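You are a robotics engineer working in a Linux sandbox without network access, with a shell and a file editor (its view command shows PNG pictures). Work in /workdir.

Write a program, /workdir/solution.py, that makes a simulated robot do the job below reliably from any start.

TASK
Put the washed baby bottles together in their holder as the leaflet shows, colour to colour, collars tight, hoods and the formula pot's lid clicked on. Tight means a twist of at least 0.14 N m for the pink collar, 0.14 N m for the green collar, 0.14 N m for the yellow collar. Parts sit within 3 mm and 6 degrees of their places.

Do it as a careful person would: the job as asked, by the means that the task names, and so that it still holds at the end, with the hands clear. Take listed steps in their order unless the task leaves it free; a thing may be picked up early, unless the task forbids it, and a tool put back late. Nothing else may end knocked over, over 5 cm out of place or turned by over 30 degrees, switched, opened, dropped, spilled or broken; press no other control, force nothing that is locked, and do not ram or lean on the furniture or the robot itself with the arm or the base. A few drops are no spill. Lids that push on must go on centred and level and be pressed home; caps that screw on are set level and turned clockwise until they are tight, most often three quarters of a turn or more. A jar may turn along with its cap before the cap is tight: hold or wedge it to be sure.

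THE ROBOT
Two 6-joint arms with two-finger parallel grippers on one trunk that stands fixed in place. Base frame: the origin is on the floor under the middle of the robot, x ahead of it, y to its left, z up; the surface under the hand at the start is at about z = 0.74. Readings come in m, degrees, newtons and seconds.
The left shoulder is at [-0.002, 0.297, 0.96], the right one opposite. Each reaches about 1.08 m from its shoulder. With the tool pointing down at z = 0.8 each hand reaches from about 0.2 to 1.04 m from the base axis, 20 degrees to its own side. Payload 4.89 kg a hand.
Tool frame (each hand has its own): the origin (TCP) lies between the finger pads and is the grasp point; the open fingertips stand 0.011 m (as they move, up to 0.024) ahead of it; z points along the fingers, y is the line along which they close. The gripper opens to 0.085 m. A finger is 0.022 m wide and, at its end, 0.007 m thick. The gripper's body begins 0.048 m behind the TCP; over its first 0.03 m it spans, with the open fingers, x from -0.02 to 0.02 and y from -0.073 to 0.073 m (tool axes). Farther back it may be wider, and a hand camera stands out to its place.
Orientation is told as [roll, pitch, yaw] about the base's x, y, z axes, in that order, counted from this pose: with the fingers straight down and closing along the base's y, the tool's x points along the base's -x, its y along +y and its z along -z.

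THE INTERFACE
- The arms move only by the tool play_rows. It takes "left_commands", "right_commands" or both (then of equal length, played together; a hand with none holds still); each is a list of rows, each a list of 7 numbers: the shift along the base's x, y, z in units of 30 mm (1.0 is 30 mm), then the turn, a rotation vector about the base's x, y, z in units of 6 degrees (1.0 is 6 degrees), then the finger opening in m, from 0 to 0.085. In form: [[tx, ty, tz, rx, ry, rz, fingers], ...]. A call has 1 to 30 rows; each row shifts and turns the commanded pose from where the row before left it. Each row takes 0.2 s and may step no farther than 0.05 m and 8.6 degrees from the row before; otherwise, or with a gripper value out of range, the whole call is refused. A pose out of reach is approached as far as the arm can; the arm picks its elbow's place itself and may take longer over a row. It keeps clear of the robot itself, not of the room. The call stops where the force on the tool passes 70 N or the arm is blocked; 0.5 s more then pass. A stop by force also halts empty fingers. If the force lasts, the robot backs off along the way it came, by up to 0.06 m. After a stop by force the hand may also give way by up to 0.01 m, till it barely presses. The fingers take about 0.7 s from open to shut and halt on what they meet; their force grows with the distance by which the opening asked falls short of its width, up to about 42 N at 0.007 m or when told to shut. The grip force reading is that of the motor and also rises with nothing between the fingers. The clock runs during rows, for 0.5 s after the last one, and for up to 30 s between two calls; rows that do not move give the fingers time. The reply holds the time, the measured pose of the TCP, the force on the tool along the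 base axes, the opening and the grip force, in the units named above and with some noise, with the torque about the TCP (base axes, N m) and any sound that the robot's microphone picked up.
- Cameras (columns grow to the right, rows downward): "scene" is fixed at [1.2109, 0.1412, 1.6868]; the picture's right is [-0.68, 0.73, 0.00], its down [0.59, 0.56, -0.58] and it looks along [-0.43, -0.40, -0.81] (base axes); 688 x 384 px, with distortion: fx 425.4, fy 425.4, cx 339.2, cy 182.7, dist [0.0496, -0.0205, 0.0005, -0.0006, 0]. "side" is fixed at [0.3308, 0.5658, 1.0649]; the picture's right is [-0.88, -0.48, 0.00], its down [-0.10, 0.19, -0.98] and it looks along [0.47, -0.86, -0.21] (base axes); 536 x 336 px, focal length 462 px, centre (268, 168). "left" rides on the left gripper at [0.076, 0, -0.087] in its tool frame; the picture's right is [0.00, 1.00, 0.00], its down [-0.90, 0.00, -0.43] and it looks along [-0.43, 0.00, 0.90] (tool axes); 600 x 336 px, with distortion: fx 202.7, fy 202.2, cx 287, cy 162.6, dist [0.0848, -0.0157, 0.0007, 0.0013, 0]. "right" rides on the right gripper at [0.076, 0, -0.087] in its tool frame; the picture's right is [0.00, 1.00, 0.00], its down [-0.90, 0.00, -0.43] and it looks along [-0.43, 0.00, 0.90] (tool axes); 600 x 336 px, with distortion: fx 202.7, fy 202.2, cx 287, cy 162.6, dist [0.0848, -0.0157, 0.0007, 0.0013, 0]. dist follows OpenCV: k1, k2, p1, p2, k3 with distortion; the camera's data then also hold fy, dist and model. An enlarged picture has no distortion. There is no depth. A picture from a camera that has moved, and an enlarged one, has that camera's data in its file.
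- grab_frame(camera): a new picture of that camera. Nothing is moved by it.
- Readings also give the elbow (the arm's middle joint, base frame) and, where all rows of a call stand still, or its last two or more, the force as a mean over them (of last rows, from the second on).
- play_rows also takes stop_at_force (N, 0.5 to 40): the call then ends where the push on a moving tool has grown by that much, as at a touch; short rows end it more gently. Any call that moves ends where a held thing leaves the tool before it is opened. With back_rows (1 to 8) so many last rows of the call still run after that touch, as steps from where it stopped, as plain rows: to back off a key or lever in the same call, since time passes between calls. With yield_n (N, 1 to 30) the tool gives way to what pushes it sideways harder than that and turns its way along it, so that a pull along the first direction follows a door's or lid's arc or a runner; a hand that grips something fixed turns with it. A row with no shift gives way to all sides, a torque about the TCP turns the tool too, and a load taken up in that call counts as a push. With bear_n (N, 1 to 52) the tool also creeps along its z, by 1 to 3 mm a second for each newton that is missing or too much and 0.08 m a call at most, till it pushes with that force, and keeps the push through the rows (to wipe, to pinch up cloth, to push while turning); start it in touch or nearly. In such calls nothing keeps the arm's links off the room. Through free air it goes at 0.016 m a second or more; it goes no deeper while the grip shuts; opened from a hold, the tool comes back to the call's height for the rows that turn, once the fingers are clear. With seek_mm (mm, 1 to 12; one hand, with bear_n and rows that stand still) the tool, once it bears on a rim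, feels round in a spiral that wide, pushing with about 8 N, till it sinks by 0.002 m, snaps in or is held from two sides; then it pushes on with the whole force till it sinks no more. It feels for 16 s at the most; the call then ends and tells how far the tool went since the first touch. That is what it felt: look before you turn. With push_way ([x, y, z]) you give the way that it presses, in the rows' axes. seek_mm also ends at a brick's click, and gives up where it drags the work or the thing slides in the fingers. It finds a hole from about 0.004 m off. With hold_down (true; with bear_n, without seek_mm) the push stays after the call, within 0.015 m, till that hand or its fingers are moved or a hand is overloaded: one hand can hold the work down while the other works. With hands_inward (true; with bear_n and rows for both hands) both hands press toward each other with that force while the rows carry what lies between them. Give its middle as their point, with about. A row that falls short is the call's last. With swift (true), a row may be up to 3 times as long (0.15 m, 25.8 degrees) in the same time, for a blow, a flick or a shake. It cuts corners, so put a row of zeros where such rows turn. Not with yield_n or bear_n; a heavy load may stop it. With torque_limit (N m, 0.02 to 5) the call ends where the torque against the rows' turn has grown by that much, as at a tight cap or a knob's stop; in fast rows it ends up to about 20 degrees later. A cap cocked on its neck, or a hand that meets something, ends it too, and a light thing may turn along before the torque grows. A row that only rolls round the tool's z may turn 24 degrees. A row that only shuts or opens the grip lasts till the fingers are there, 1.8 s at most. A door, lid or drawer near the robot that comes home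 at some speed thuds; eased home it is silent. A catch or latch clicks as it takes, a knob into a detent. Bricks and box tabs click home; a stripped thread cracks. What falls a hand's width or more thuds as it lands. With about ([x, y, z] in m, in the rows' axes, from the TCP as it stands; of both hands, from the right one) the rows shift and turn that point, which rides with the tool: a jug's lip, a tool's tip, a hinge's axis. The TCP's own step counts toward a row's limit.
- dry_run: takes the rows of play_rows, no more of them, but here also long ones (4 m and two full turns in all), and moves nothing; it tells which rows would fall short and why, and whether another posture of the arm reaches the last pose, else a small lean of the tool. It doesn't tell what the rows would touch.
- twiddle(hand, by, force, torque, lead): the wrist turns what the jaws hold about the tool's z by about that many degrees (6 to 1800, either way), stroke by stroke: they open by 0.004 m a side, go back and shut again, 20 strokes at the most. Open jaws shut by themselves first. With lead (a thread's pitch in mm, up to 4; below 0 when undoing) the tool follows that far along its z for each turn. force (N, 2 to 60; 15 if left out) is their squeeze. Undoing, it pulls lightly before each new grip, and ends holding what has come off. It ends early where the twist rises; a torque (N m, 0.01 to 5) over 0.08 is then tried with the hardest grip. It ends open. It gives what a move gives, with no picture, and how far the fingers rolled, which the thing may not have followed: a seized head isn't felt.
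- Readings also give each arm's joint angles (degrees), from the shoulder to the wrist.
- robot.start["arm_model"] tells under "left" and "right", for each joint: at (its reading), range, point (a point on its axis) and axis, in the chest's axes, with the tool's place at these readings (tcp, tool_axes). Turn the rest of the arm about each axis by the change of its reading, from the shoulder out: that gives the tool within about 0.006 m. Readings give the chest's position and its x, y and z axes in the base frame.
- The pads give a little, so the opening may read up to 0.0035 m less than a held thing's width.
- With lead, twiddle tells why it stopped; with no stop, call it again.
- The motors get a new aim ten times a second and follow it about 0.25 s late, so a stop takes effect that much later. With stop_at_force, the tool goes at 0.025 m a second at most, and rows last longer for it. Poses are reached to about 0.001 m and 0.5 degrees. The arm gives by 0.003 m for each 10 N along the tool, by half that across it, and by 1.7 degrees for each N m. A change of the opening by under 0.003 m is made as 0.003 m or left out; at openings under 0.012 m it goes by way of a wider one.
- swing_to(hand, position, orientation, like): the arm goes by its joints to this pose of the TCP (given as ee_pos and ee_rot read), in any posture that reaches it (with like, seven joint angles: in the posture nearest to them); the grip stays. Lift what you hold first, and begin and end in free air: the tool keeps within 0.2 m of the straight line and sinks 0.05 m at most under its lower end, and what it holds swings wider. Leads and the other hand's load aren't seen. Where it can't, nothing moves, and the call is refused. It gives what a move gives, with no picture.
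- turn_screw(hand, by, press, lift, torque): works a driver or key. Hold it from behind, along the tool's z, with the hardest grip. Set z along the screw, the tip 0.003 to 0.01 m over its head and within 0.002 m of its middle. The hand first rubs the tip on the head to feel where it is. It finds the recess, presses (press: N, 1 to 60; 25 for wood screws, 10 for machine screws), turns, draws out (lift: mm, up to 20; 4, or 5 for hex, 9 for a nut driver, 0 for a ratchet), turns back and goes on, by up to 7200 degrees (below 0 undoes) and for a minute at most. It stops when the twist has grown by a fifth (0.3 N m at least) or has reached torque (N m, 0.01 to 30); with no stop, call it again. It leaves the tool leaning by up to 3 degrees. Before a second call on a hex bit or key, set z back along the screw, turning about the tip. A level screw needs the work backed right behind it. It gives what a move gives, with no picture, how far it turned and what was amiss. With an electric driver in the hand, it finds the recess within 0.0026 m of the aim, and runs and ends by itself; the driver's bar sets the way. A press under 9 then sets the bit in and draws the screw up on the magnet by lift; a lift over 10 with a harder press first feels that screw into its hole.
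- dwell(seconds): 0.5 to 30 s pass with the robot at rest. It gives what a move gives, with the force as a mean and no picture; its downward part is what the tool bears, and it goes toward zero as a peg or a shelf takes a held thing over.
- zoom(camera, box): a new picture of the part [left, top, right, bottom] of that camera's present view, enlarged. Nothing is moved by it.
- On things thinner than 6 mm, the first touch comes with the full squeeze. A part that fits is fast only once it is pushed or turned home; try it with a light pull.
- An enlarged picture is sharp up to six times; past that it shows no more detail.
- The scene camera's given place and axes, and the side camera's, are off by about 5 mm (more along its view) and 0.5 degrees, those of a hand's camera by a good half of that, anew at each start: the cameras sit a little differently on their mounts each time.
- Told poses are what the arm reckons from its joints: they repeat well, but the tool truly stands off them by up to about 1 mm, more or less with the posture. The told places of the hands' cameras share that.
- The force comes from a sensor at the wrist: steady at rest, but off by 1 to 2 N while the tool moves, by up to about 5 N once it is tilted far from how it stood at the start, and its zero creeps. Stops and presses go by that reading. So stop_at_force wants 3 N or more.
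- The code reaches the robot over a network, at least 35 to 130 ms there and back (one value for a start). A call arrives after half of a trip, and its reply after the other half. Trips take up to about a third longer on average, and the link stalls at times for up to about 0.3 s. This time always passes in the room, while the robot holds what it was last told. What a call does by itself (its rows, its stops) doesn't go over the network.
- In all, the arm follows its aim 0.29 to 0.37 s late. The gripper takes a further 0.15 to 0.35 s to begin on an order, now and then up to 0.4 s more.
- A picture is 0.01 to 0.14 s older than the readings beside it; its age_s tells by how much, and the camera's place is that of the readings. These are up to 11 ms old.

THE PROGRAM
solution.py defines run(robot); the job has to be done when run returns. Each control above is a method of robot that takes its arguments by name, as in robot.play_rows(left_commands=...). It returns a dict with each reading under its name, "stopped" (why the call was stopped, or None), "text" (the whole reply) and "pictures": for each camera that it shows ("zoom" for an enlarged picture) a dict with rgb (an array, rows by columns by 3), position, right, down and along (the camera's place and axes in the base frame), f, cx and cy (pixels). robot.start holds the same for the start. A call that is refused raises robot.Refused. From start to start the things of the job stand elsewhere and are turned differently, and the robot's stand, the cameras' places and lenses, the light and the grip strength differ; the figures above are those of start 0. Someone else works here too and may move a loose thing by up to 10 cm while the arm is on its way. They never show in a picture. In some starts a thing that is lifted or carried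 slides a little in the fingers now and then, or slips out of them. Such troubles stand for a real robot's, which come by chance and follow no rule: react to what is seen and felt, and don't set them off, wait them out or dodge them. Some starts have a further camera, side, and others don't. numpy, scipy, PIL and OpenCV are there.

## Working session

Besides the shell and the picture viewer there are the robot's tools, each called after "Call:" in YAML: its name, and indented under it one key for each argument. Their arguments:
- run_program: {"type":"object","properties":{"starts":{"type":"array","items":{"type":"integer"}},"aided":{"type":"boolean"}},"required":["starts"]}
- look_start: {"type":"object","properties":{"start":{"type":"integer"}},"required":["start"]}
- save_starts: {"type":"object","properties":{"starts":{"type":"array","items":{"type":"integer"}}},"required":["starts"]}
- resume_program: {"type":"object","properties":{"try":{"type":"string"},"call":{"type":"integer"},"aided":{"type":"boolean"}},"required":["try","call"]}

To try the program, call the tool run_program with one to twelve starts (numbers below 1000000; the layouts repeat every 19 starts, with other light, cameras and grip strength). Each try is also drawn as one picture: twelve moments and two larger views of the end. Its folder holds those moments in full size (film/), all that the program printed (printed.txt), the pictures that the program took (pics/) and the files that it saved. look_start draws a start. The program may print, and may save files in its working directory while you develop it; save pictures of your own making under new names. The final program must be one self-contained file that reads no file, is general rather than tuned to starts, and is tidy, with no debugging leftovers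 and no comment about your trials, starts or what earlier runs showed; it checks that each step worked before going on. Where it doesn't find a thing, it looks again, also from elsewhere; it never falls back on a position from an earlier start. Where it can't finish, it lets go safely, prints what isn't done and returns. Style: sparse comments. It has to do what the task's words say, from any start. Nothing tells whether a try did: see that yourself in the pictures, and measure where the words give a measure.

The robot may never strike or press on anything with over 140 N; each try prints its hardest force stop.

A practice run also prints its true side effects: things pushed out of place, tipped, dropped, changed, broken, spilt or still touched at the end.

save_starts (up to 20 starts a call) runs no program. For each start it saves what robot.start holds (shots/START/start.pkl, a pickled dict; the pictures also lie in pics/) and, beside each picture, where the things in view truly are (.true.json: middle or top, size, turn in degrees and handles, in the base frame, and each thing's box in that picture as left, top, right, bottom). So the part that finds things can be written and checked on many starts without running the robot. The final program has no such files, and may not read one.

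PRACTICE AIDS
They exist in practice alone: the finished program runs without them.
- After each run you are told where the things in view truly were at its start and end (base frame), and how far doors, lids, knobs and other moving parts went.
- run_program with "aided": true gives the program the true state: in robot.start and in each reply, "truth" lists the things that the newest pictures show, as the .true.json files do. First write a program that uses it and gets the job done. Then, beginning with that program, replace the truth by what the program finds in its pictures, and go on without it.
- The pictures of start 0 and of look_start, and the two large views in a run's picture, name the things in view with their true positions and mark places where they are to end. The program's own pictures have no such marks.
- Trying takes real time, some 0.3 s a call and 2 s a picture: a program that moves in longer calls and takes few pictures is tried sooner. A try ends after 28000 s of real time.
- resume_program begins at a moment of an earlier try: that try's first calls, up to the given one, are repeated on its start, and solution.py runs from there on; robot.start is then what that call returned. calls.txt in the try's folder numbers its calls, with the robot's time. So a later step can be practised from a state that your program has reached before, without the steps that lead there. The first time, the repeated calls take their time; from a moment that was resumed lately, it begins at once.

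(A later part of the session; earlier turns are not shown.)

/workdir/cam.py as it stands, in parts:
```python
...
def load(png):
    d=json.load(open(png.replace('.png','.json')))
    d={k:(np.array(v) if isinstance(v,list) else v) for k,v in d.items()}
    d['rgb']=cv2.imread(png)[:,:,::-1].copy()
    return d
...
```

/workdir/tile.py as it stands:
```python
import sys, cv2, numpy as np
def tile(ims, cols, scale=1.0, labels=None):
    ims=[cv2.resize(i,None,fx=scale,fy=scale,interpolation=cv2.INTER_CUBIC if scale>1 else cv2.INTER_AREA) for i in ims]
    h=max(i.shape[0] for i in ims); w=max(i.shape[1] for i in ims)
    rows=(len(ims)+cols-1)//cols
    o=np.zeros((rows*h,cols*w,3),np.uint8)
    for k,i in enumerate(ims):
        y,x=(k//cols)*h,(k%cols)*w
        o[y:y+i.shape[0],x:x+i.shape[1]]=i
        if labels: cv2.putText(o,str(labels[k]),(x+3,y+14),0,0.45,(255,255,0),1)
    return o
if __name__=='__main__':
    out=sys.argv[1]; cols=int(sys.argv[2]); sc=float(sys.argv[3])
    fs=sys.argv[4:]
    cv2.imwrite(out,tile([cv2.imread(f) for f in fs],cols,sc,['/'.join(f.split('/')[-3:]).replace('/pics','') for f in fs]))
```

View /workdir/v/a.png

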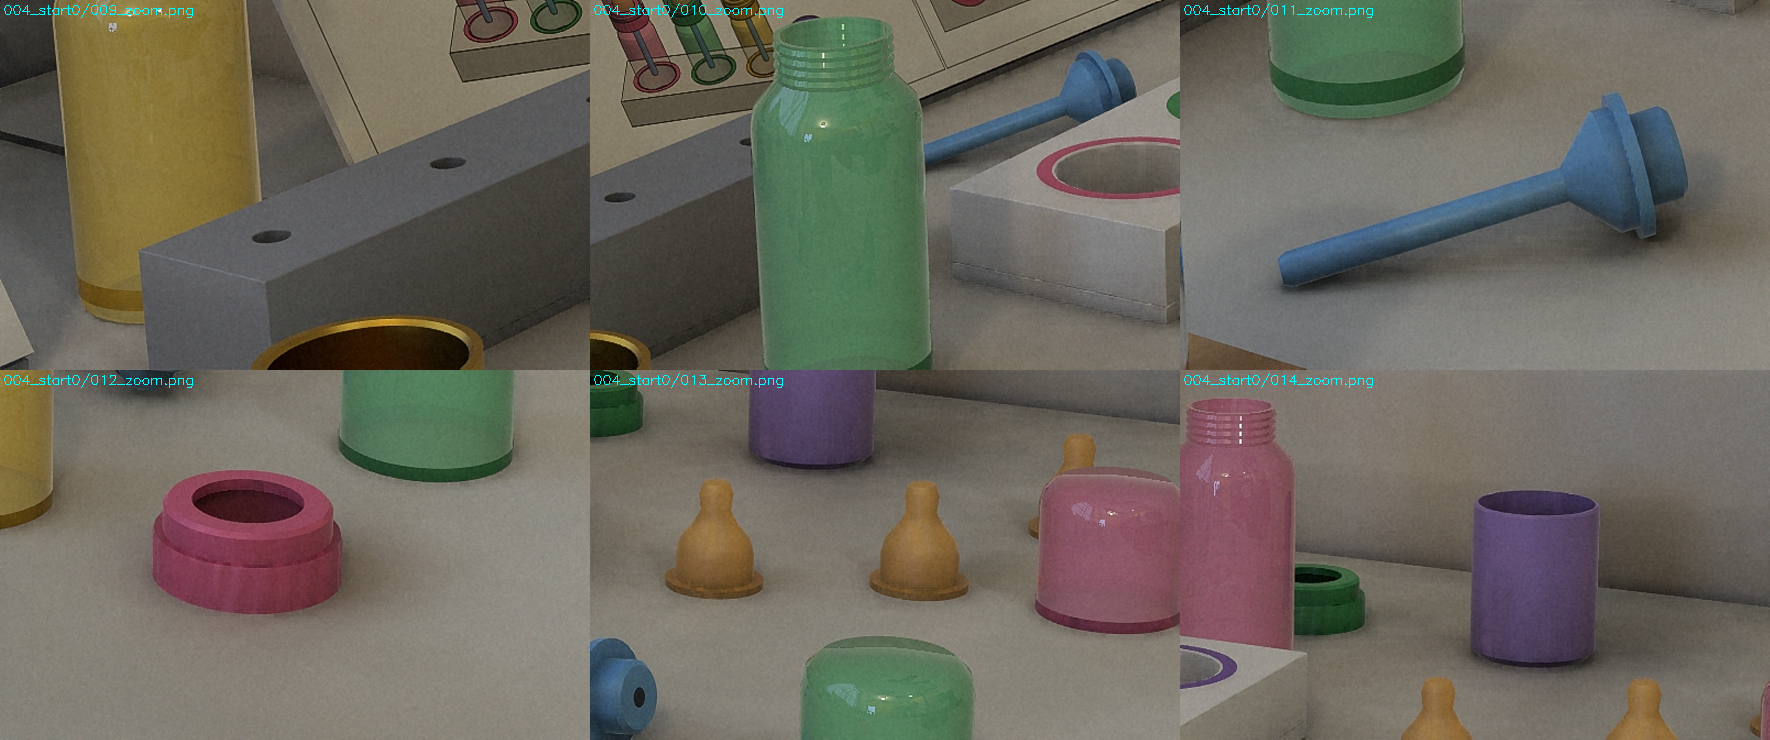

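```bash
cd /workdir; mkdir -p src; cat > src/core0.py <<'EOF'
import numpy as np
import cv2
from scipy.optimize import least_squares
from scipy.spatial.transform import Rotation

TABLE = 0.74
UP = np.array([0.0, 0.0, 1.0])
DOWN_AXES = np.diag([-1.0, 1.0, -1.0])
SIDE = {'right': 1.0, 'left': -1.0}
UPPER, FORE, D4, D5, D6 = 0.425, 0.392, 0.134, 0.1, 0.242
Q_LO = np.radians([-165, -90, 8, -62, 12, -171])
Q_HI = np.radians([165, 108, 160, 269, 166, 171])
FLANGE = np.array([[-1.0, 0, 0], [0, 0, 1], [0, 1, 0]])

def rot(axis, angle):
    angle = np.asarray(angle, float)
    c, s = np.cos(angle), np.sin(angle)
    i, j = (axis + 1) % 3, (axis + 2) % 3
    R = np.zeros(angle.shape + (3, 3))
    R[..., axis, axis] = 1
    R[..., i, i] = R[..., j, j] = c
    R[..., j, i], R[..., i, j] = s, -s
    return R

def pose(p, R=np.eye(3)):
    p = np.asarray(p, float)
    T = np.zeros(np.broadcast_shapes(p.shape[:-1], R.shape[:-2]) + (4, 4))
    T[..., :3, :3], T[..., :3, 3], T[..., 3, 3] = R, p, 1
    return T

def tool_axes(yaw, tilt=0.0):
    return rot(2, yaw) @ rot(1, -np.asarray(tilt, float)) @ DOWN_AXES

def shifted(T, d):
    T = T.copy(); T[..., :3, 3] += d
    return T

def rotvec(R): return Rotation.from_matrix(R).as_rotvec()
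def turn(v): return Rotation.from_rotvec(v).as_matrix()

def fk(hand, q, links=False):
    q = np.asarray(q, float); s = SIDE[hand]
    m = np.array([1, s, 1.0])
    R1 = rot(2, q[..., 0]); R2 = R1 @ rot(1, q[..., 1]); R3 = R2 @ rot(1, q[..., 2]); R4 = R3 @ rot(1, -q[..., 3])
    R = R4 @ rot(0, -q[..., 4]) @ rot(1, q[..., 5]) @ FLANGE
    base = np.array([0.06, -0.42, 0.96]) + 0 * R1[..., 0]
    elbow = base + UPPER * R2[..., 2]
    w1 = elbow + FORE * R3[..., 2]
    w3 = w1 + D4 * R1[..., 1] + D5 * R4[..., 0]
    T = pose((w3 + D6 * R[..., 2]) * m, m[:, None] * R * m)
    if links:
        return T, [v * m for v in (base, elbow, w1, w3, R1[..., 1], R4[..., 0])]
    return T

def ik(hand, T):
    m = np.array([1, SIDE[hand], 1.0])
    R = m[:, None] * T[..., :3, :3] * m
    w = T[..., :3, 3] * m - D6 * R[..., 2] - [0.06, -0.42, 0.96]
    rho = np.hypot(w[..., 0], w[..., 1])
    with np.errstate(invalid='ignore'):
        q1 = np.arctan2(w[..., 1], w[..., 0]) - np.arcsin(D4 / rho)
        R = rot(2, -q1) @ R
        q5 = np.arccos(np.clip(R[..., 1, 2], -1, 1))
        phi = np.arctan2(-R[..., 0, 2], -R[..., 2, 2])
        r, z = np.sqrt(rho ** 2 - D4 ** 2) - D5 * np.cos(phi), w[..., 2] + D5 * np.sin(phi)
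        q3 = np.arccos((r * r + z * z - UPPER ** 2 - FORE ** 2) / (2 * UPPER * FORE))
        q2 = np.arctan2(r, z) - np.arctan2(FORE * np.sin(q3), UPPER + FORE * np.cos(q3))
        E = rot(0, q5) @ rot(1, -phi) @ R @ FLANGE.T
        q = np.stack([q1, q2, q3, q2 + q3 - phi, q5, np.arctan2(E[..., 0, 2], E[..., 0, 0])], -1)
        return np.where(((q >= Q_LO) & (q <= Q_HI)).all(-1, keepdims=True), q, np.nan)

class Rig:
    def __init__(s, robot):
        s.robot = robot; s.r = robot.start
        s.grip = {'left': 0.085, 'right': 0.085}
    def T(s, h):
        return pose(s.r[h + '_ee_pos'], Rotation.from_euler('xyz', s.r[h + '_ee_rot'], degrees=True).as_matrix() @ DOWN_AXES)
    def q(s, h):
        return np.radians(np.delete(s.r[h + '_joint angles'], 2))
    def play(s, h, poses, grip=None, hold=0, **kw):
        if grip is not None: s.grip[h] = grip
        poses = list(poses)
        while True:
            part, poses = poses[:28], poses[28:]
            prev, rows = s.T(h), []
            for P in part:
                rows.append([*((P[:3, 3] - prev[:3, 3]) / 0.03), *(np.degrees(rotvec(P[:3, :3] @ prev[:3, :3].T)) / 6), s.grip[h]])
                prev = P
            if not poses: rows += [[0, 0, 0, 0, 0, 0, s.grip[h]]] * hold
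            s.r = s.robot.play_rows(**{h + '_commands': [[float(v) for v in r] for r in rows]}, **kw)
            if s.r['stopped'] or not poses: return s.r['stopped']
    def line(s, h, T, step=0.03, deg=7, **kw):
        A = s.T(h); d = T[:3, 3] - A[:3, 3]; w = rotvec(T[:3, :3] @ A[:3, :3].T)
        n = int(max(np.linalg.norm(d) / step, np.degrees(np.linalg.norm(w)) / deg)) + 1
        return s.play(h, [pose(A[:3, 3] + d * t, turn(w * t) @ A[:3, :3]) for t in np.arange(1, n + 1) / n], **kw)
    def joint(s, h, T, **kw):
        q0, q1 = ik(h, s.T(h)), ik(h, T)
        if np.isnan(q0).any(): q0 = s.q(h)
        assert not np.isnan(q1).any(), T
        for n in range(1, 200):
            P = fk(h, q0 + (q1 - q0) * (np.arange(n + 1) / n)[:, None])
            if np.linalg.norm(np.diff(P[:, :3, 3], axis=0), axis=1).max() < 0.04 and np.linalg.norm(rotvec(P[1:, :3, :3] @ P[:-1, :3, :3].transpose(0, 2, 1)), axis=1).max() < np.radians(7.5): break
        return s.play(h, P[1:], **kw)
    def show(s, h, tag=''):
        r = s.r
        print(tag, r['time'], r[h + '_ee_pos'], r[h + '_ee_rot'], 'F', r[h + '_force'], 'M', r[h + '_ft_torque'], 'w', r[h + '_gripper_width'], r[h + '_grasp_force'], r['stopped'],
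              [k for k in r['text'].split('\n') if not k.startswith(('left_', 'right_', 'chest', 'time', 'left joints', 'right joints'))])
EOF
cat > e1.py <<'EOF'
def run(robot):
    g = Rig(robot); D=np.radians
    for h in SIDE:
        print(np.abs(fk(h, g.q(h)) - g.T(h)).max(), np.degrees(ik(h, g.T(h)) - g.q(h)))
    g.joint('left', pose([0.45, 0.35, 1.1], tool_axes(0)))
    for p, yaw, tilt in (([0.78,-0.28,1.0],0,0),([0.74,-0.28,0.92],0,0),([0.78,-0.28,0.95],80,0),([0.78,-0.28,0.95],-80,0),([0.78,-0.28,0.95],-155,0),([0.78,-0.28,0.95],-155,-20),([0.72,-0.28,0.95],0,25),([0.7,-0.45,1.08],0,20),([0.7,-0.1,1.08],0,30)):
        g.joint('right', pose(p, tool_axes(D(yaw), D(tilt))), hold=2); g.show('right')
        robot.grab_frame(camera='right'); robot.grab_frame(camera='side'); robot.grab_frame(camera='scene')
    g.joint('right', pose([0.45, -0.35, 1.1], tool_axes(0)))
    for p, yaw, tilt in (([0.7,0.1,1.08],0,30),([0.7,0.3,1.08],0,30),([0.75,0.2,1.0],0,20),([0.7,0.45,1.0],0,20)):
        g.joint('left', pose(p, tool_axes(D(yaw), D(tilt))), hold=2); g.show('left')
        robot.grab_frame(camera='left')
    for w in (0.085,0.05,0.02):
      for yaw in (28,118):
        g.joint('left', pose([0.55,0.16,0.93], tool_axes(D(yaw), 0)), hold=2, grip=w); g.show('left')
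        robot.zoom(camera='side', box=[120,0,420,190])
EOF
cat src/core0.py e1.py > solution.py
```

```text
(no output)
```

Call:
run_program:
  starts: [0]

```text
start 0: the program ran to its end; ended at 70 s after 58 calls; force stops 0; side effects: none; picture: runs/005_start0/film.png
truly, at the start (base frame, m): pink baby bottle middle [0.821, -0.471, 0.795], turned 53.0 degrees; vent tube middle [0.738, 0.057, 0.751], turned -42.0 degrees; teat middle [0.703, -0.391, 0.759], turned 116.0 degrees; green baby bottle middle [0.824, -0.006, 0.795], turned 106.0 degrees; vent tube middle [0.909, -0.208, 0.751], turned -29.0 degrees; teat middle [0.639, -0.422, 0.759], turned 172.0 degrees; yellow baby bottle middle [0.995, 0.02, 0.795], turned 24.0 degrees; vent tube middle [0.705, -0.231, 0.751], turned -100.0 degrees; teat middle [0.608, -0.511, 0.759], turned -98.0 degrees; formula pot middle [0.732, -0.569, 0.771], turned 77.0 degrees; pink collar middle [0.595, -0.114, 0.75], turned -67.0 degrees; pink hood middle [0.574, -0.425, 0.763], turned -14.0 degrees; green collar middle [0.833, -0.574, 0.75], turned -80.0 degrees; green hood middle [0.583, -0.216, 0.763], turned 56.0 degrees; yellow collar middle [0.902, -0.399, 0.75], turned 63.0 degrees; yellow hood middle [0.681, -0.125, 0.763], turned -5.0 degrees
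truly, at the end (base frame, m): pink baby bottle middle [0.821, -0.471, 0.795], turned 53.0 degrees; vent tube middle [0.738, 0.057, 0.751], turned -42.0 degrees; teat middle [0.703, -0.391, 0.759], turned 116.0 degrees; green baby bottle middle [0.824, -0.006, 0.795], turned 106.0 degrees; vent tube middle [0.909, -0.208, 0.751], turned -29.0 degrees; teat middle [0.639, -0.422, 0.759], turned 172.0 degrees; yellow baby bottle middle [0.995, 0.02, 0.795], turned 24.0 degrees; vent tube middle [0.705, -0.231, 0.751], turned -100.0 degrees; teat middle [0.608, -0.511, 0.759], turned -98.0 degrees; formula pot middle [0.732, -0.569, 0.771], turned 77.0 degrees; pink collar middle [0.595, -0.114, 0.75], turned -67.0 degrees; pink hood middle [0.574, -0.425, 0.763], turned -14.0 degrees; green collar middle [0.833, -0.574, 0.75], turned -80.0 degrees; green hood middle [0.583, -0.216, 0.763], turned 56.0 degrees; yellow collar middle [0.902, -0.399, 0.75], turned 63.0 degrees; yellow hood middle [0.681, -0.125, 0.763], turned -5.0 degrees
0.00046463323571899195 [ 0.06872048  0.0320856  -0.01740688  0.01467873  0.          0.06872048]
0.0015592264253304765 [-0.01375388 -0.04556602 -0.01356161  0.04087237  0.         -0.01375388]
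 5.8 [0.78, -0.28, 0.9997] [0.0, 0.0, 0.0] F [0.0, -0.4, 0.0] M [0.07, 0.01, 0.0] w 0.0853 0.0 None []
 7.8 [0.7393, -0.2805, 0.9205] [0.0, -0.1, 0.0] F [0.2, 0.3, 0.2] M [-0.03, 0.03, 0.01] w 0.0853 0.1 None []
 11.4 [0.7803, -0.2808, 0.9503] [0.1, 0.0, 80.0] F [0.1, 0.0, -0.1] M [0.01, 0.02, -0.01] w 0.0853 0.0 None []
 17.2 [0.7804, -0.2805, 0.9505] [0.0, 0.0, -79.8] F [-0.2, 0.3, 0.3] M [-0.05, -0.03, 0.0] w 0.0853 0.1 None []
 20.8 [0.7804, -0.2805, 0.9498] [-0.1, 0.0, -155.1] F [-0.4, 0.2, -0.1] M [-0.02, -0.06, 0.0] w 0.0853 0.0 None []
 22.8 [0.78, -0.2801, 0.9503] [-0.2, 20.0, -155.2] F [-0.8, -0.7, -1.2] M [0.1, -0.16, 0.06] w 0.0853 0.1 None []
 28.6 [0.7199, -0.2797, 0.9502] [0.0, -25.0, 0.0] F [-0.8, -0.3, -0.2] M [0.01, -0.12, 0.07] w 0.0853 0.0 None []
 31.2 [0.7001, -0.4497, 1.08] [0.1, -20.2, 0.1] F [-0.6, -0.2, -0.9] M [0.01, -0.12, 0.04] w 0.0853 0.1 None []
 34.6 [0.7007, -0.1003, 1.0797] [0.1, -29.5, -0.1] F [-1.1, -0.5, -0.2] M [0.03, -0.16, 0.08] w 0.0853 0.1 None []
 40.9 [0.6997, 0.1001, 1.0801] [0.1, -30.1, -0.2] F [-0.2, -0.2, -0.2] M [0.13, -0.09, -0.01] w 0.0853 0.0 None []
 43.3 [0.7001, 0.3003, 1.0799] [-0.2, -29.7, 0.0] F [-0.5, -0.1, 0.0] M [0.14, -0.13, -0.01] w 0.0853 0.0 None []
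 45.3 [0.7501, 0.2, 1.0002] [0.3, -20.1, 0.3] F [-0.2, -0.1, -0.1] M [0.08, -0.05, 0.0] w 0.0853 0.0 None []
 47.9 [0.7006, 0.4498, 0.9999] [-0.1, -19.9, -0.2] F [-0.4, -0.3, 0.0] M [0.13, -0.1, 0.01] w 0.0853 0.1 None []
 50.9 [0.5491, 0.1605, 0.9296] [0.0, -0.3, 28.0] F [-0.2, -0.4, 0.4] M [0.07, -0.04, -0.02] w 0.0853 0.3 None []
 54.7 [0.5507, 0.1605, 0.93] [0.0, 0.0, 118.2] F [-0.1, -0.5, 0.0] M [0.06, -0.02, -0.01] w 0.0853 0.1 None []
 58.6 [0.5495, 0.1608, 0.9305] [-0.1, 0.0, 27.9] F [-0.4, -0.1, -0.2] M [0.03, -0.07, -0.01] w 0.0504 0.1 None []
 62.4 [0.5491, 0.1591, 0.93] [0.0, 0.0, 118.1] F [0.0, -0.3, 0.3] M [0.05, -0.02, 0.0] w 0.0504 0.1 None []
 66.2 [0.5504, 0.1604, 0.9303] [-0.1, 0.1, 27.9] F [-0.2, -0.5, 0.2] M [0.07, -0.05, -0.01] w 0.0204 0.1 None []
 70.0 [0.5505, 0.1605, 0.93] [0.0, 0.0, 118.0] F [-0.2, -0.2, 0.3] M [0.05, -0.06, -0.01] w 0.0204 0.0 None []
```

```bash
cd /workdir; ls runs/005_start0/pics | grep png | tr '\n' ' '; python3 tile.py v/a.png 3 1.0 $(ls runs/005_start0/pics/*right.png | tail -9) $(ls runs/005_start0/pics/*left.png | tail -4|head -3); python3 tile.py v/b.png 3 1.0 $(ls runs/005_start0/pics/*zoom.png | tail -6)
```

```text
000_left.png 000_right.png 000_scene.png 000_side.png 004_right.png 005_side.png 006_scene.png 008_right.png 009_side.png 010_scene.png 012_right.png 013_side.png 014_scene.png 017_right.png 018_side.png 019_scene.png 021_right.png 022_side.png 023_scene.png 025_right.png 026_side.png 027_scene.png 030_right.png 031_side.png 032_scene.png 034_right.png 035_side.png 036_scene.png 038_right.png 039_side.png 040_scene.png 044_left.png 046_left.png 048_left.png 051_left.png 053_zoom.png 056_zoom.png 058_zoom.png 061_zoom.png 063_zoom.png 066_zoom.png 
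```

View /workdir/v/a.png

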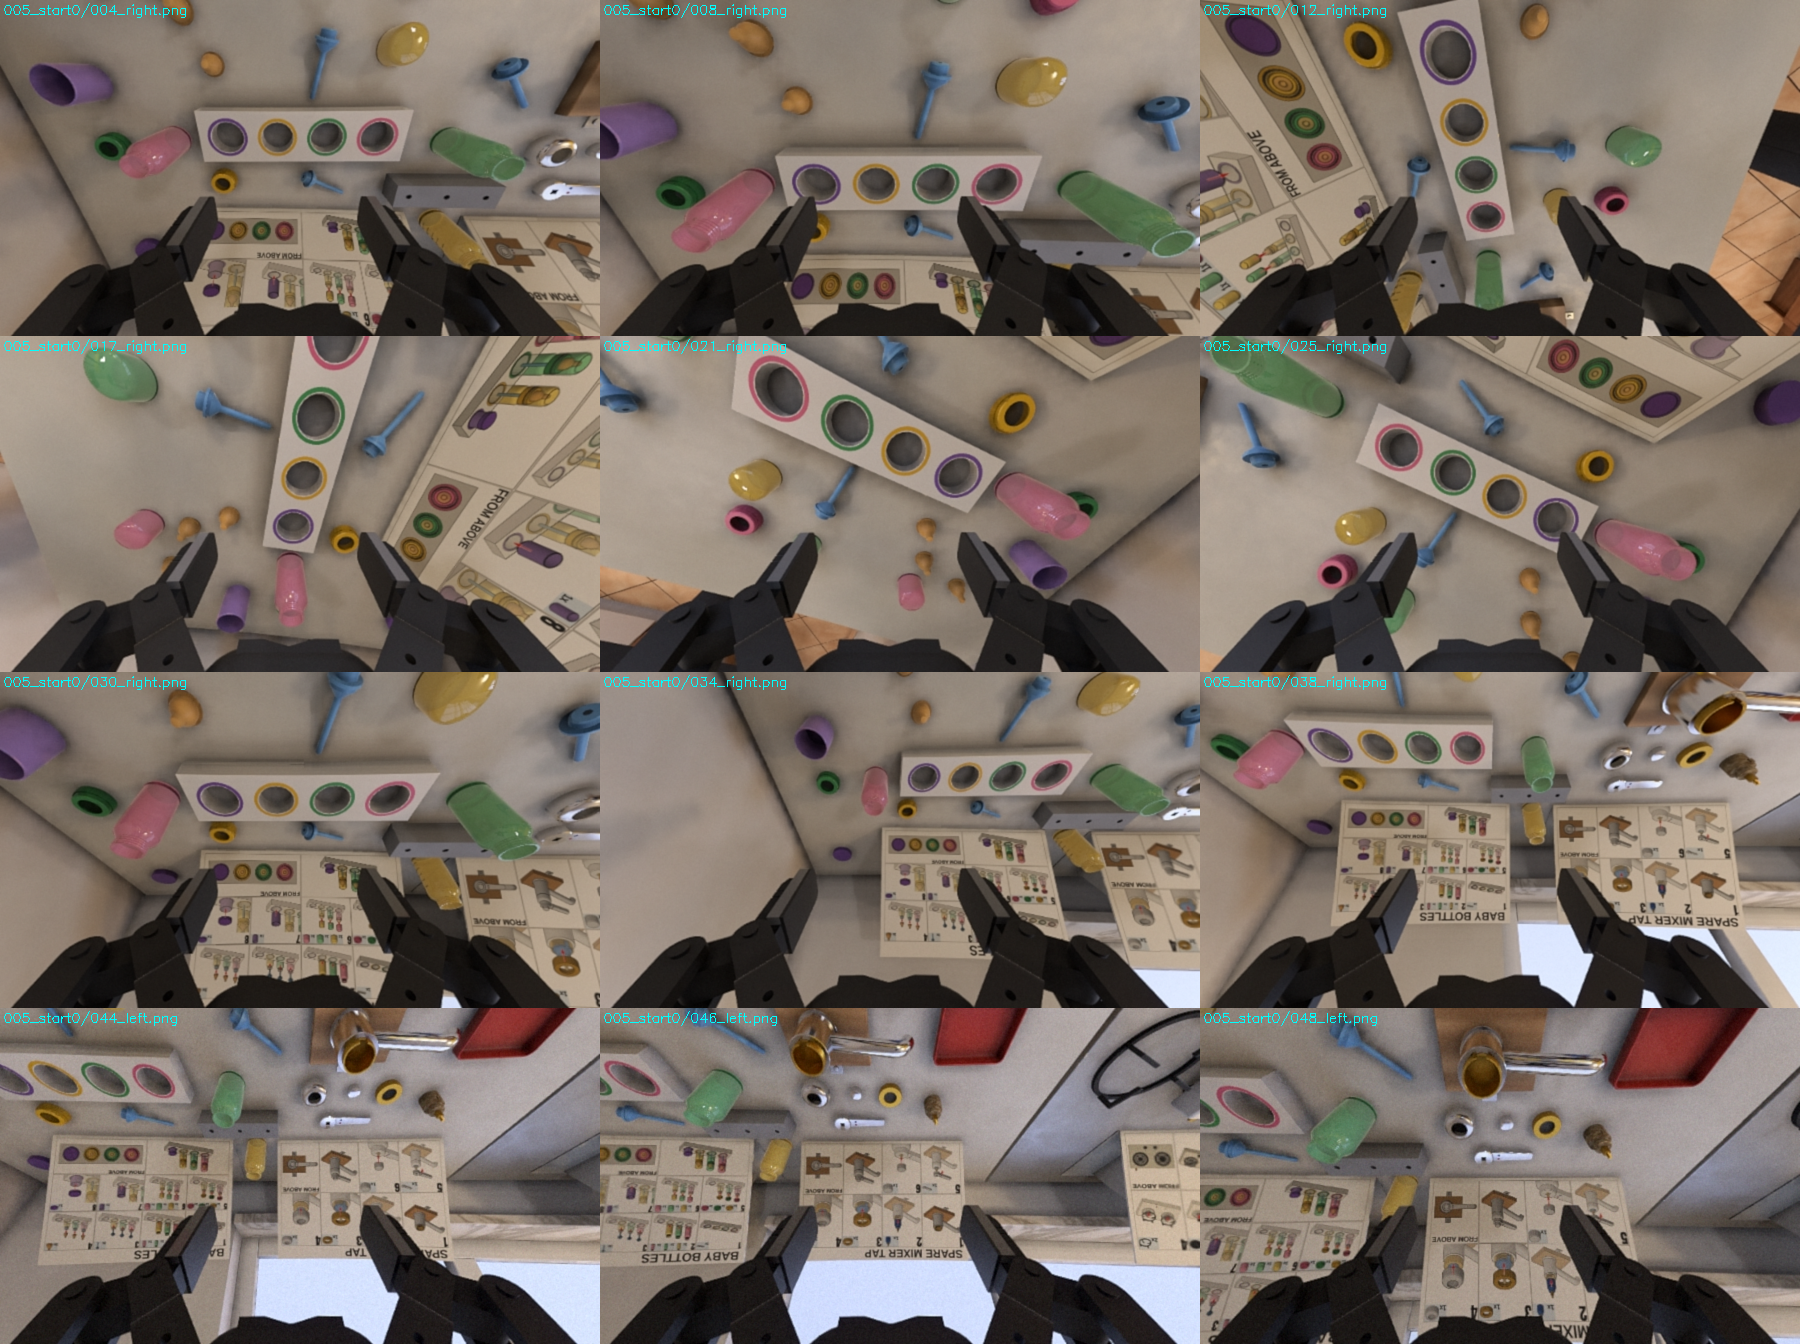

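View /workdir/v/b.png

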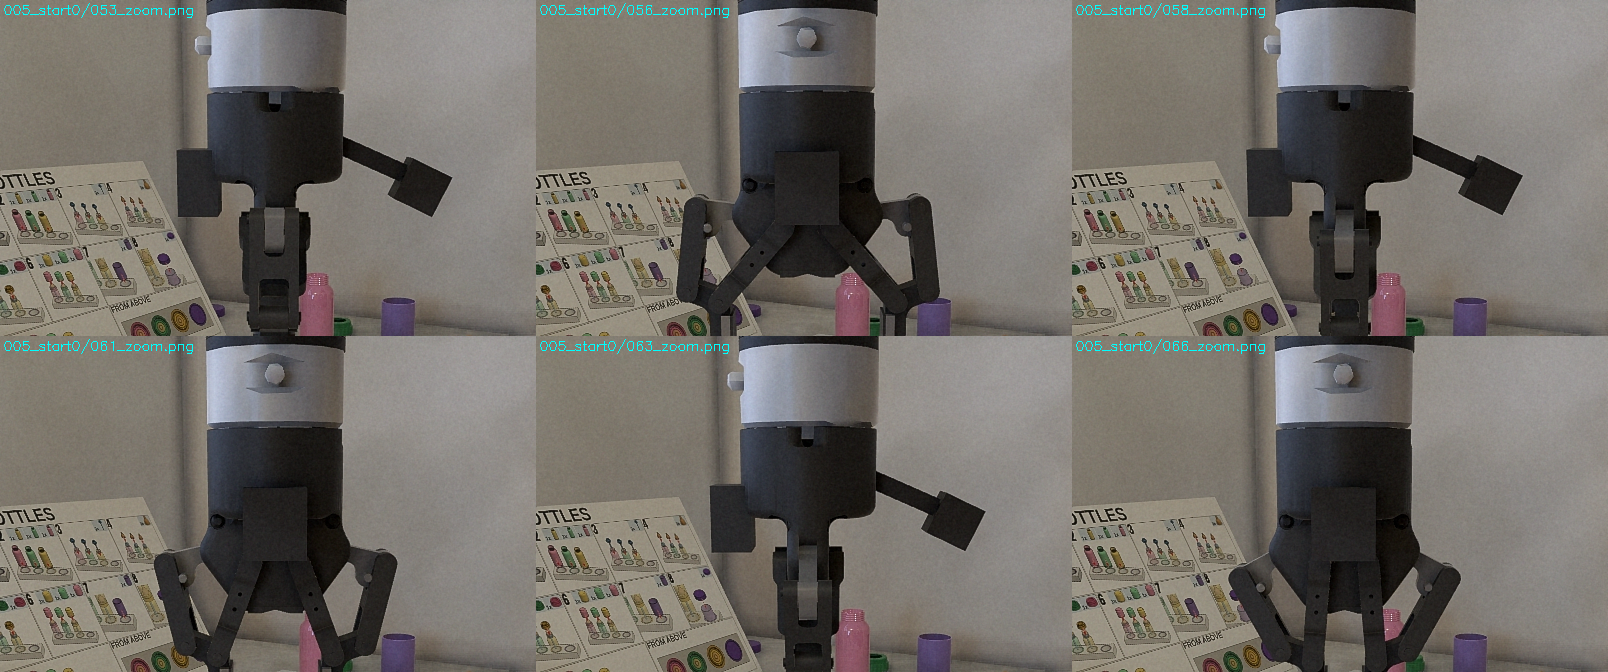

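```bash
cd /workdir; cat > src/cam0.py <<'EOF'
from scipy.ndimage import map_coordinates
class View:
    def __init__(s, pic, fix=np.zeros(6)):
        s.rgb = np.asarray(pic['rgb'], np.float32)
        u, _, v = np.linalg.svd(np.array([pic['right'], pic['down'], pic['along']], float).T)
        s.told = pose(pic['position'], u @ v)
        s.f = np.array([pic['f'], pic.get('fy', pic['f'])]); s.c = np.array([pic['cx'], pic['cy']])
        s.dist = np.array(pic.get('dist', np.zeros(5)), float)
        s.correct(fix)
    def correct(s, fix):
        T = s.told @ pose(fix[:3], turn(fix[3:])); s.p, s.R = T[:3, 3], T[:3, :3]
    def project(s, P):
        c = (P - s.p) @ s.R
        z = np.maximum(c[..., 2], 1e-3)
        x, y = np.clip(c[..., 0] / z, -2.2, 2.2), np.clip(c[..., 1] / z, -2.2, 2.2)
        k1, k2, p1, p2, _ = s.dist; r = x * x + y * y; rr=np.minimum(r,3.2); g = 1 + k1 * rr + k2 * rr * rr
        return np.stack([x * g + 2 * p1 * x * y + p2 * (r + 2 * x * x), y * g + p1 * (r + 2 * y * y) + 2 * p2 * x * y], -1) * s.f + s.c
    def rays(s, uv):
        K = np.array([[s.f[0], 0, s.c[0]], [0, s.f[1], s.c[1]], [0, 0, 1]])
        n = cv2.undistortPoints(np.asarray(uv, float).reshape(-1, 1, 2), K, s.dist)[:, 0]
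        return np.c_[n, np.ones(len(n))] @ s.R.T
    def onto(s, uv, z):
        d = s.rays(uv); return s.p + d * ((z - s.p[2]) / d[:, 2])[:, None]
    def sample(s, uv, img=None):
        img = s.rgb if img is None else img
        return np.stack([map_coordinates(img[..., k], [uv[..., 1], uv[..., 0]], order=1, cval=np.nan) for k in range(img.shape[2])], -1)
EOF
cat > t1.py <<'EOF'
exec(open('src/core0.py').read()); exec(open('src/cam0.py').read())
import cam, glob
np.set_printoptions(precision=4,suppress=True,linewidth=150)
fs=sorted(glob.glob('runs/005_start0/pics/*right.png'))[1:8]
V=[View(cam.load(f)) for f in fs]
print(V[0].onto([[228,135],[277,135],[326,135],[377,135]],0.77))
c0=V[0].onto([[228,135],[277,135],[326,135],[377,135]],0.77)
x=np.r_[c0.mean(0),0,0.08,0.031,np.zeros(6)]
def centres(x): return x[:3]+np.outer((np.arange(4)-1.5)*x[4],[-np.sin(x[3]),np.cos(x[3]),0])
for it in range(4):
    obs=[]
    for v in V:
        v.correct(x[6:])
        for k,c in enumerate(centres(x)):
            a=np.linspace(0,2*np.pi,48,endpoint=False); rs=x[5]+np.linspace(-0.008,0.008,33)
            d=np.c_[np.cos(a),np.sin(a),0*a]
            col=v.sample(v.project(c+d[:,None]*rs[None,:,None]))
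            n=col/col.sum(-1,keepdims=True); w=np.nanmedian(n[:,-2:].reshape(-1,3),0)
            ch=np.linalg.norm(n-w,axis=-1); pk=np.nanmedian(ch.max(1))
            wt=np.clip(ch/pk-0.3,0,0.4)
            ok=(ch.max(1)>0.6*pk)&(wt[:,0]==0)&(wt[:,-1]==0)&(col.sum(-1).min(1)>100)
            if ok.sum()<20: continue
            r=(wt[ok]*rs).sum(1)/wt[ok].sum(1)
            if it==3 and v is V[1]: print(k,np.median(r),np.median((ch[ok]>pk/2).sum(1))*0.0005)
            obs.append((v,k,v.project(c+d[ok]*r[:,None])))
    def res(x):
        C=centres(x); o=[]
        for v,k,uv in obs:
            v.correct(x[6:]); o.append((np.linalg.norm(v.onto(uv,x[2])-C[k],axis=1)-x[5])/0.0003)
        return np.r_[np.concatenate(o),x[6:9]/0.003,x[9:]/0.005]
    r=least_squares(res,x,loss='soft_l1',x_scale=0.001); x=r.x; print(x,np.std(r.fun),len(obs))
np.save('v/x0.npy',x)
for v,k,uv in obs:
    v.correct(x[6:]); P=v.onto(uv,x[2])[:,:2]-centres(x)[k][:2]
    f=least_squares(lambda c:np.linalg.norm(P-c[:2],axis=1)-c[2],[0,0,0.03]); print(V.index(v),k,np.round(f.x*1000,2),round(np.std(f.fun)*1000,2),end=' | ' if k<3 else '\n')
EOF
python3 t1.py
```

```text
[[ 0.8059 -0.3741  0.77  ]
 [ 0.8055 -0.2953  0.77  ]
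 [ 0.8056 -0.2162  0.77  ]
 [ 0.8061 -0.1358  0.77  ]]
[ 0.8082 -0.2542  0.7722 -0.0013  0.0799  0.0291 -0.0002 -0.0005 -0.002   0.      0.0041  0.0037] 0.5585200555923725 28
[ 0.8083 -0.2542  0.7723 -0.0012  0.0799  0.0291 -0.0003 -0.0005 -0.0024 -0.0001  0.0044  0.0036] 0.7041465126266304 28
[ 0.8083 -0.2542  0.7723 -0.0012  0.0799  0.0291 -0.0003 -0.0005 -0.0024 -0.0001  0.0044  0.0036] 0.7029004706100276 28
0 0.029089451054974035 0.0045000000000000005
1 0.02907393674612676 0.005
2 0.02910931196316514 0.004
3 0.029099836773936596 0.005
[ 0.8083 -0.2542  0.7723 -0.0012  0.0799  0.0291 -0.0003 -0.0005 -0.0024 -0.0001  0.0044  0.0036] 0.7029141803749868 28
0 0 [ 0.18 -0.11 28.92] 0.11 | 0 1 [ 0.09 -0.22 28.88] 0.16 | 0 2 [ 0.13 -0.01 29.  ] 0.12 | 0 3 [ 0.04  0.12 29.04] 0.12
1 0 [-0.06 -0.1  29.12] 0.09 | 1 1 [-0.06 -0.08 29.09] 0.12 | 1 2 [-0.07  0.01 29.12] 0.1 | 1 3 [-0.06  0.08 29.12] 0.17
2 0 [-0.28  0.12 29.18] 0.05 | 2 1 [-0.22 -0.14 29.16] 0.08 | 2 2 [-0.06 -0.11 28.98] 0.12 | 2 3 [ 0.04 -0.05 28.73] 0.25
3 0 [ 0.09  0.01 28.93] 0.1 | 3 1 [-0.01  0.09 29.11] 0.09 | 3 2 [ 0.01  0.15 29.23] 0.07 | 3 3 [-0.04  0.12 29.37] 0.04
4 0 [ 0.14  0.29 29.12] 0.07 | 4 1 [ 0.12  0.2  29.14] 0.14 | 4 2 [ 0.12  0.22 29.18] 0.07 | 4 3 [ 0.08 -0.09 29.19] 0.04
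5 0 [-0.02 -0.05 29.1 ] 0.09 | 5 1 [-0.15 -0.11 29.09] 0.15 | 5 2 [-0.09  0.02 29.16] 0.07 | 5 3 [-0.11 -0.12 29.12] 0.08
6 0 [ 0.12 -0.01 29.03] 0.1 | 6 1 [ 0.09 -0.18 28.95] 0.13 | 6 2 [ 0.12 -0.02 29.02] 0.14 | 6 3 [ 0.14  0.14 28.87] 0.27
```

```bash
cd /workdir; cat > t2.py <<'EOF'
exec(open('src/core0.py').read()); exec(open('src/cam0.py').read())
import cam, glob
np.set_printoptions(precision=3,suppress=True,linewidth=150)
x=np.load('v/x0.npy'); H=np.r_[x[:2],0.74]
def V(n):
    f=glob.glob(f'runs/005_start0/pics/{n:03d}_*.png')[0]; return View(cam.load(f), x[6:] if 'right' in f else np.zeros(6))
def tri(*obs):
    A=np.zeros((3,3));b=np.zeros(3)
    for n,u,v in obs:
        w=V(n); d=w.rays([[u,v]])[0]; d/=np.linalg.norm(d); M=np.eye(3)-np.outer(d,d); A+=M; b+=M@w.p
    return np.linalg.solve(A,b)-H
if __name__=='__main__':
    print('L1 bot wall',tri((34,283,155),(38,141,128),(25,453,107),(21,491,44)))
    print('L1 top wall',tri((34,280,284),(38,131,253),(44,38,258)))
    print('L1 bot left',tri((34,450,158),(38,293,132),(44,233,131)))
    print('L2 bot right',tri((38,354,133),(44,279,131),(46,201,130)))
    print('L2 bot left',tri((38,528,131),(44,434,130),(46,365,133)))
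    print('L2 top right',tri((38,357,256),(44,279,251),(46,197,249)))
    print('tap top',tri((38,518,42),(44,359,50),(46,209,48),(48,281,67)))
    print('spout',tri((44,456,38),(46,310,38),(48,404,62)))
    print('lid',tri((34,242,182),(38,118,154),(30,165,205),(44,38,154)))
    print('wall/table',V(34).onto([[140,40],[208,195],[260,202]],0.74)-H, V(17).onto([[210,294],[380,308]],0.74)-H,V(25).onto([[598,140],[520,250]],0.74)-H)
    print('holder',V(4).onto([[195,109],[413,110],[400,161],[204,161]],0.772)-H)
    print('block',tri((4,419,197),(30,456,174),(38,304,123)),tri((4,486,198),(38,356,124)))
    for n,uv in ((44,[[316,87],[354,86],[389,86],[433,97],[322,115],[366,115]]),(46,[[333,54],[398,54],[345,2]]),(48,[[238,99],[318,99]])):
        print(V(n).onto(uv,0.75)-H)
EOF
python3 t2.py
```

```text
L1 bot wall [ 0.157 -0.202  0.009]
L1 top wall [ 0.311 -0.208  0.267]
L1 bot left [0.156 0.199 0.023]
L2 bot right [0.172 0.332 0.009]
L2 bot left [ 0.189  0.754 -0.002]
L2 top right [0.334 0.331 0.268]
tap top [-0.075  0.45   0.095]
spout [-0.072  0.586  0.069]
lid [ 0.259 -0.322  0.015]
wall/table [[-0.099 -0.436  0.   ]
 [ 0.345 -0.449  0.   ]
 [ 0.389 -0.284  0.   ]] [[-0.127 -0.438  0.   ]
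 [ 0.263 -0.42   0.   ]] [[ 0.197 -0.407  0.   ]
 [ 0.01  -0.398  0.   ]]
holder [[-0.045 -0.162  0.032]
 [-0.041  0.165  0.032]
 [ 0.043  0.166  0.032]
 [ 0.042 -0.164  0.032]]
block [0.062 0.192 0.084] [0.104 0.309 0.049]
[[0.043 0.415 0.01 ]
 [0.042 0.492 0.01 ]
 [0.044 0.562 0.01 ]
 [0.074 0.664 0.01 ]
 [0.119 0.438 0.01 ]
 [0.12  0.542 0.01 ]]
[[-0.025  0.634  0.01 ]
 [-0.022  0.747  0.01 ]
 [-0.097  0.637  0.01 ]]
[[0.006 0.377 0.01 ]
 [0.006 0.507 0.01 ]]
```

```bash
cd /workdir; cat > t3.py <<'EOF'
from t2 import *
from tile import tile
import pickle
def draw(v,H,sc=1.5):
    im=cv2.resize(v.rgb[:,:,::-1].astype(np.uint8),None,fx=sc,fy=sc,interpolation=cv2.INTER_CUBIC)
    def pl(P,c=(0,0,255),closed=True):
        P=np.array(P,float)
        if closed: P=np.r_[P,P[:1]]
        Q=np.concatenate([np.linspace(a,b,20) for a,b in zip(P[:-1],P[1:])])+H
        Q=Q[((Q-v.p)@v.R)[:,2]>0.02]
        if len(Q)>1: cv2.polylines(im,[(((v.project(Q)+0.5)*sc-0.5)*16).astype(np.int32)],False,c,1,cv2.LINE_AA,4)
    def box(x0,x1,y0,y1,z1):
        for z in (0,z1): pl([[x0,y0,z],[x1,y0,z],[x1,y1,z],[x0,y1,z]])
    def cyl(x,y,r,h):
        a=np.linspace(0,6.28,14)
        for z in (0,h): pl(np.c_[x+r*np.cos(a),y+r*np.sin(a),z+0*a])
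    pl([[0.152,-0.207,0.002],[0.311,-0.207,0.267],[0.311,0.205,0.267],[0.152,0.205,0.002]])
    pl([[0.17,0.33,0.002],[0.334,0.33,0.267],[0.334,0.745,0.267],[0.17,0.745,0.002]])
    box(-0.043,0.043,-0.165,0.165,0.032)
    pl([[-0.4,0.9,0],[-0.4,-0.42,0],[0.385,-0.42,0],[0.385,0.9,0]],(255,0,0),False)
    pl([[0.385,-0.42,0],[0.385,-0.42,0.5]],(255,0,0),False)
    box(-0.125,-0.025,0.385,0.515,0.015); cyl(-0.075,0.45,0.026,0.1); cyl(0.043,0.415,0.025,0.025);cyl(0.042,0.492,0.012,0.015);cyl(0.044,0.562,0.025,0.012); box(0.105,0.135,0.42,0.55,0.015); cyl(-0.14,0.575,0.02,0.06);cyl(0.05,0.64,0.02,0.06)
    return im
cv2.imwrite('v/a.png',tile([draw(V(n),H) for n in (34,38,48,25,5,6)],2))
EOF
python3 t3.py
```

```text
(no output)
```

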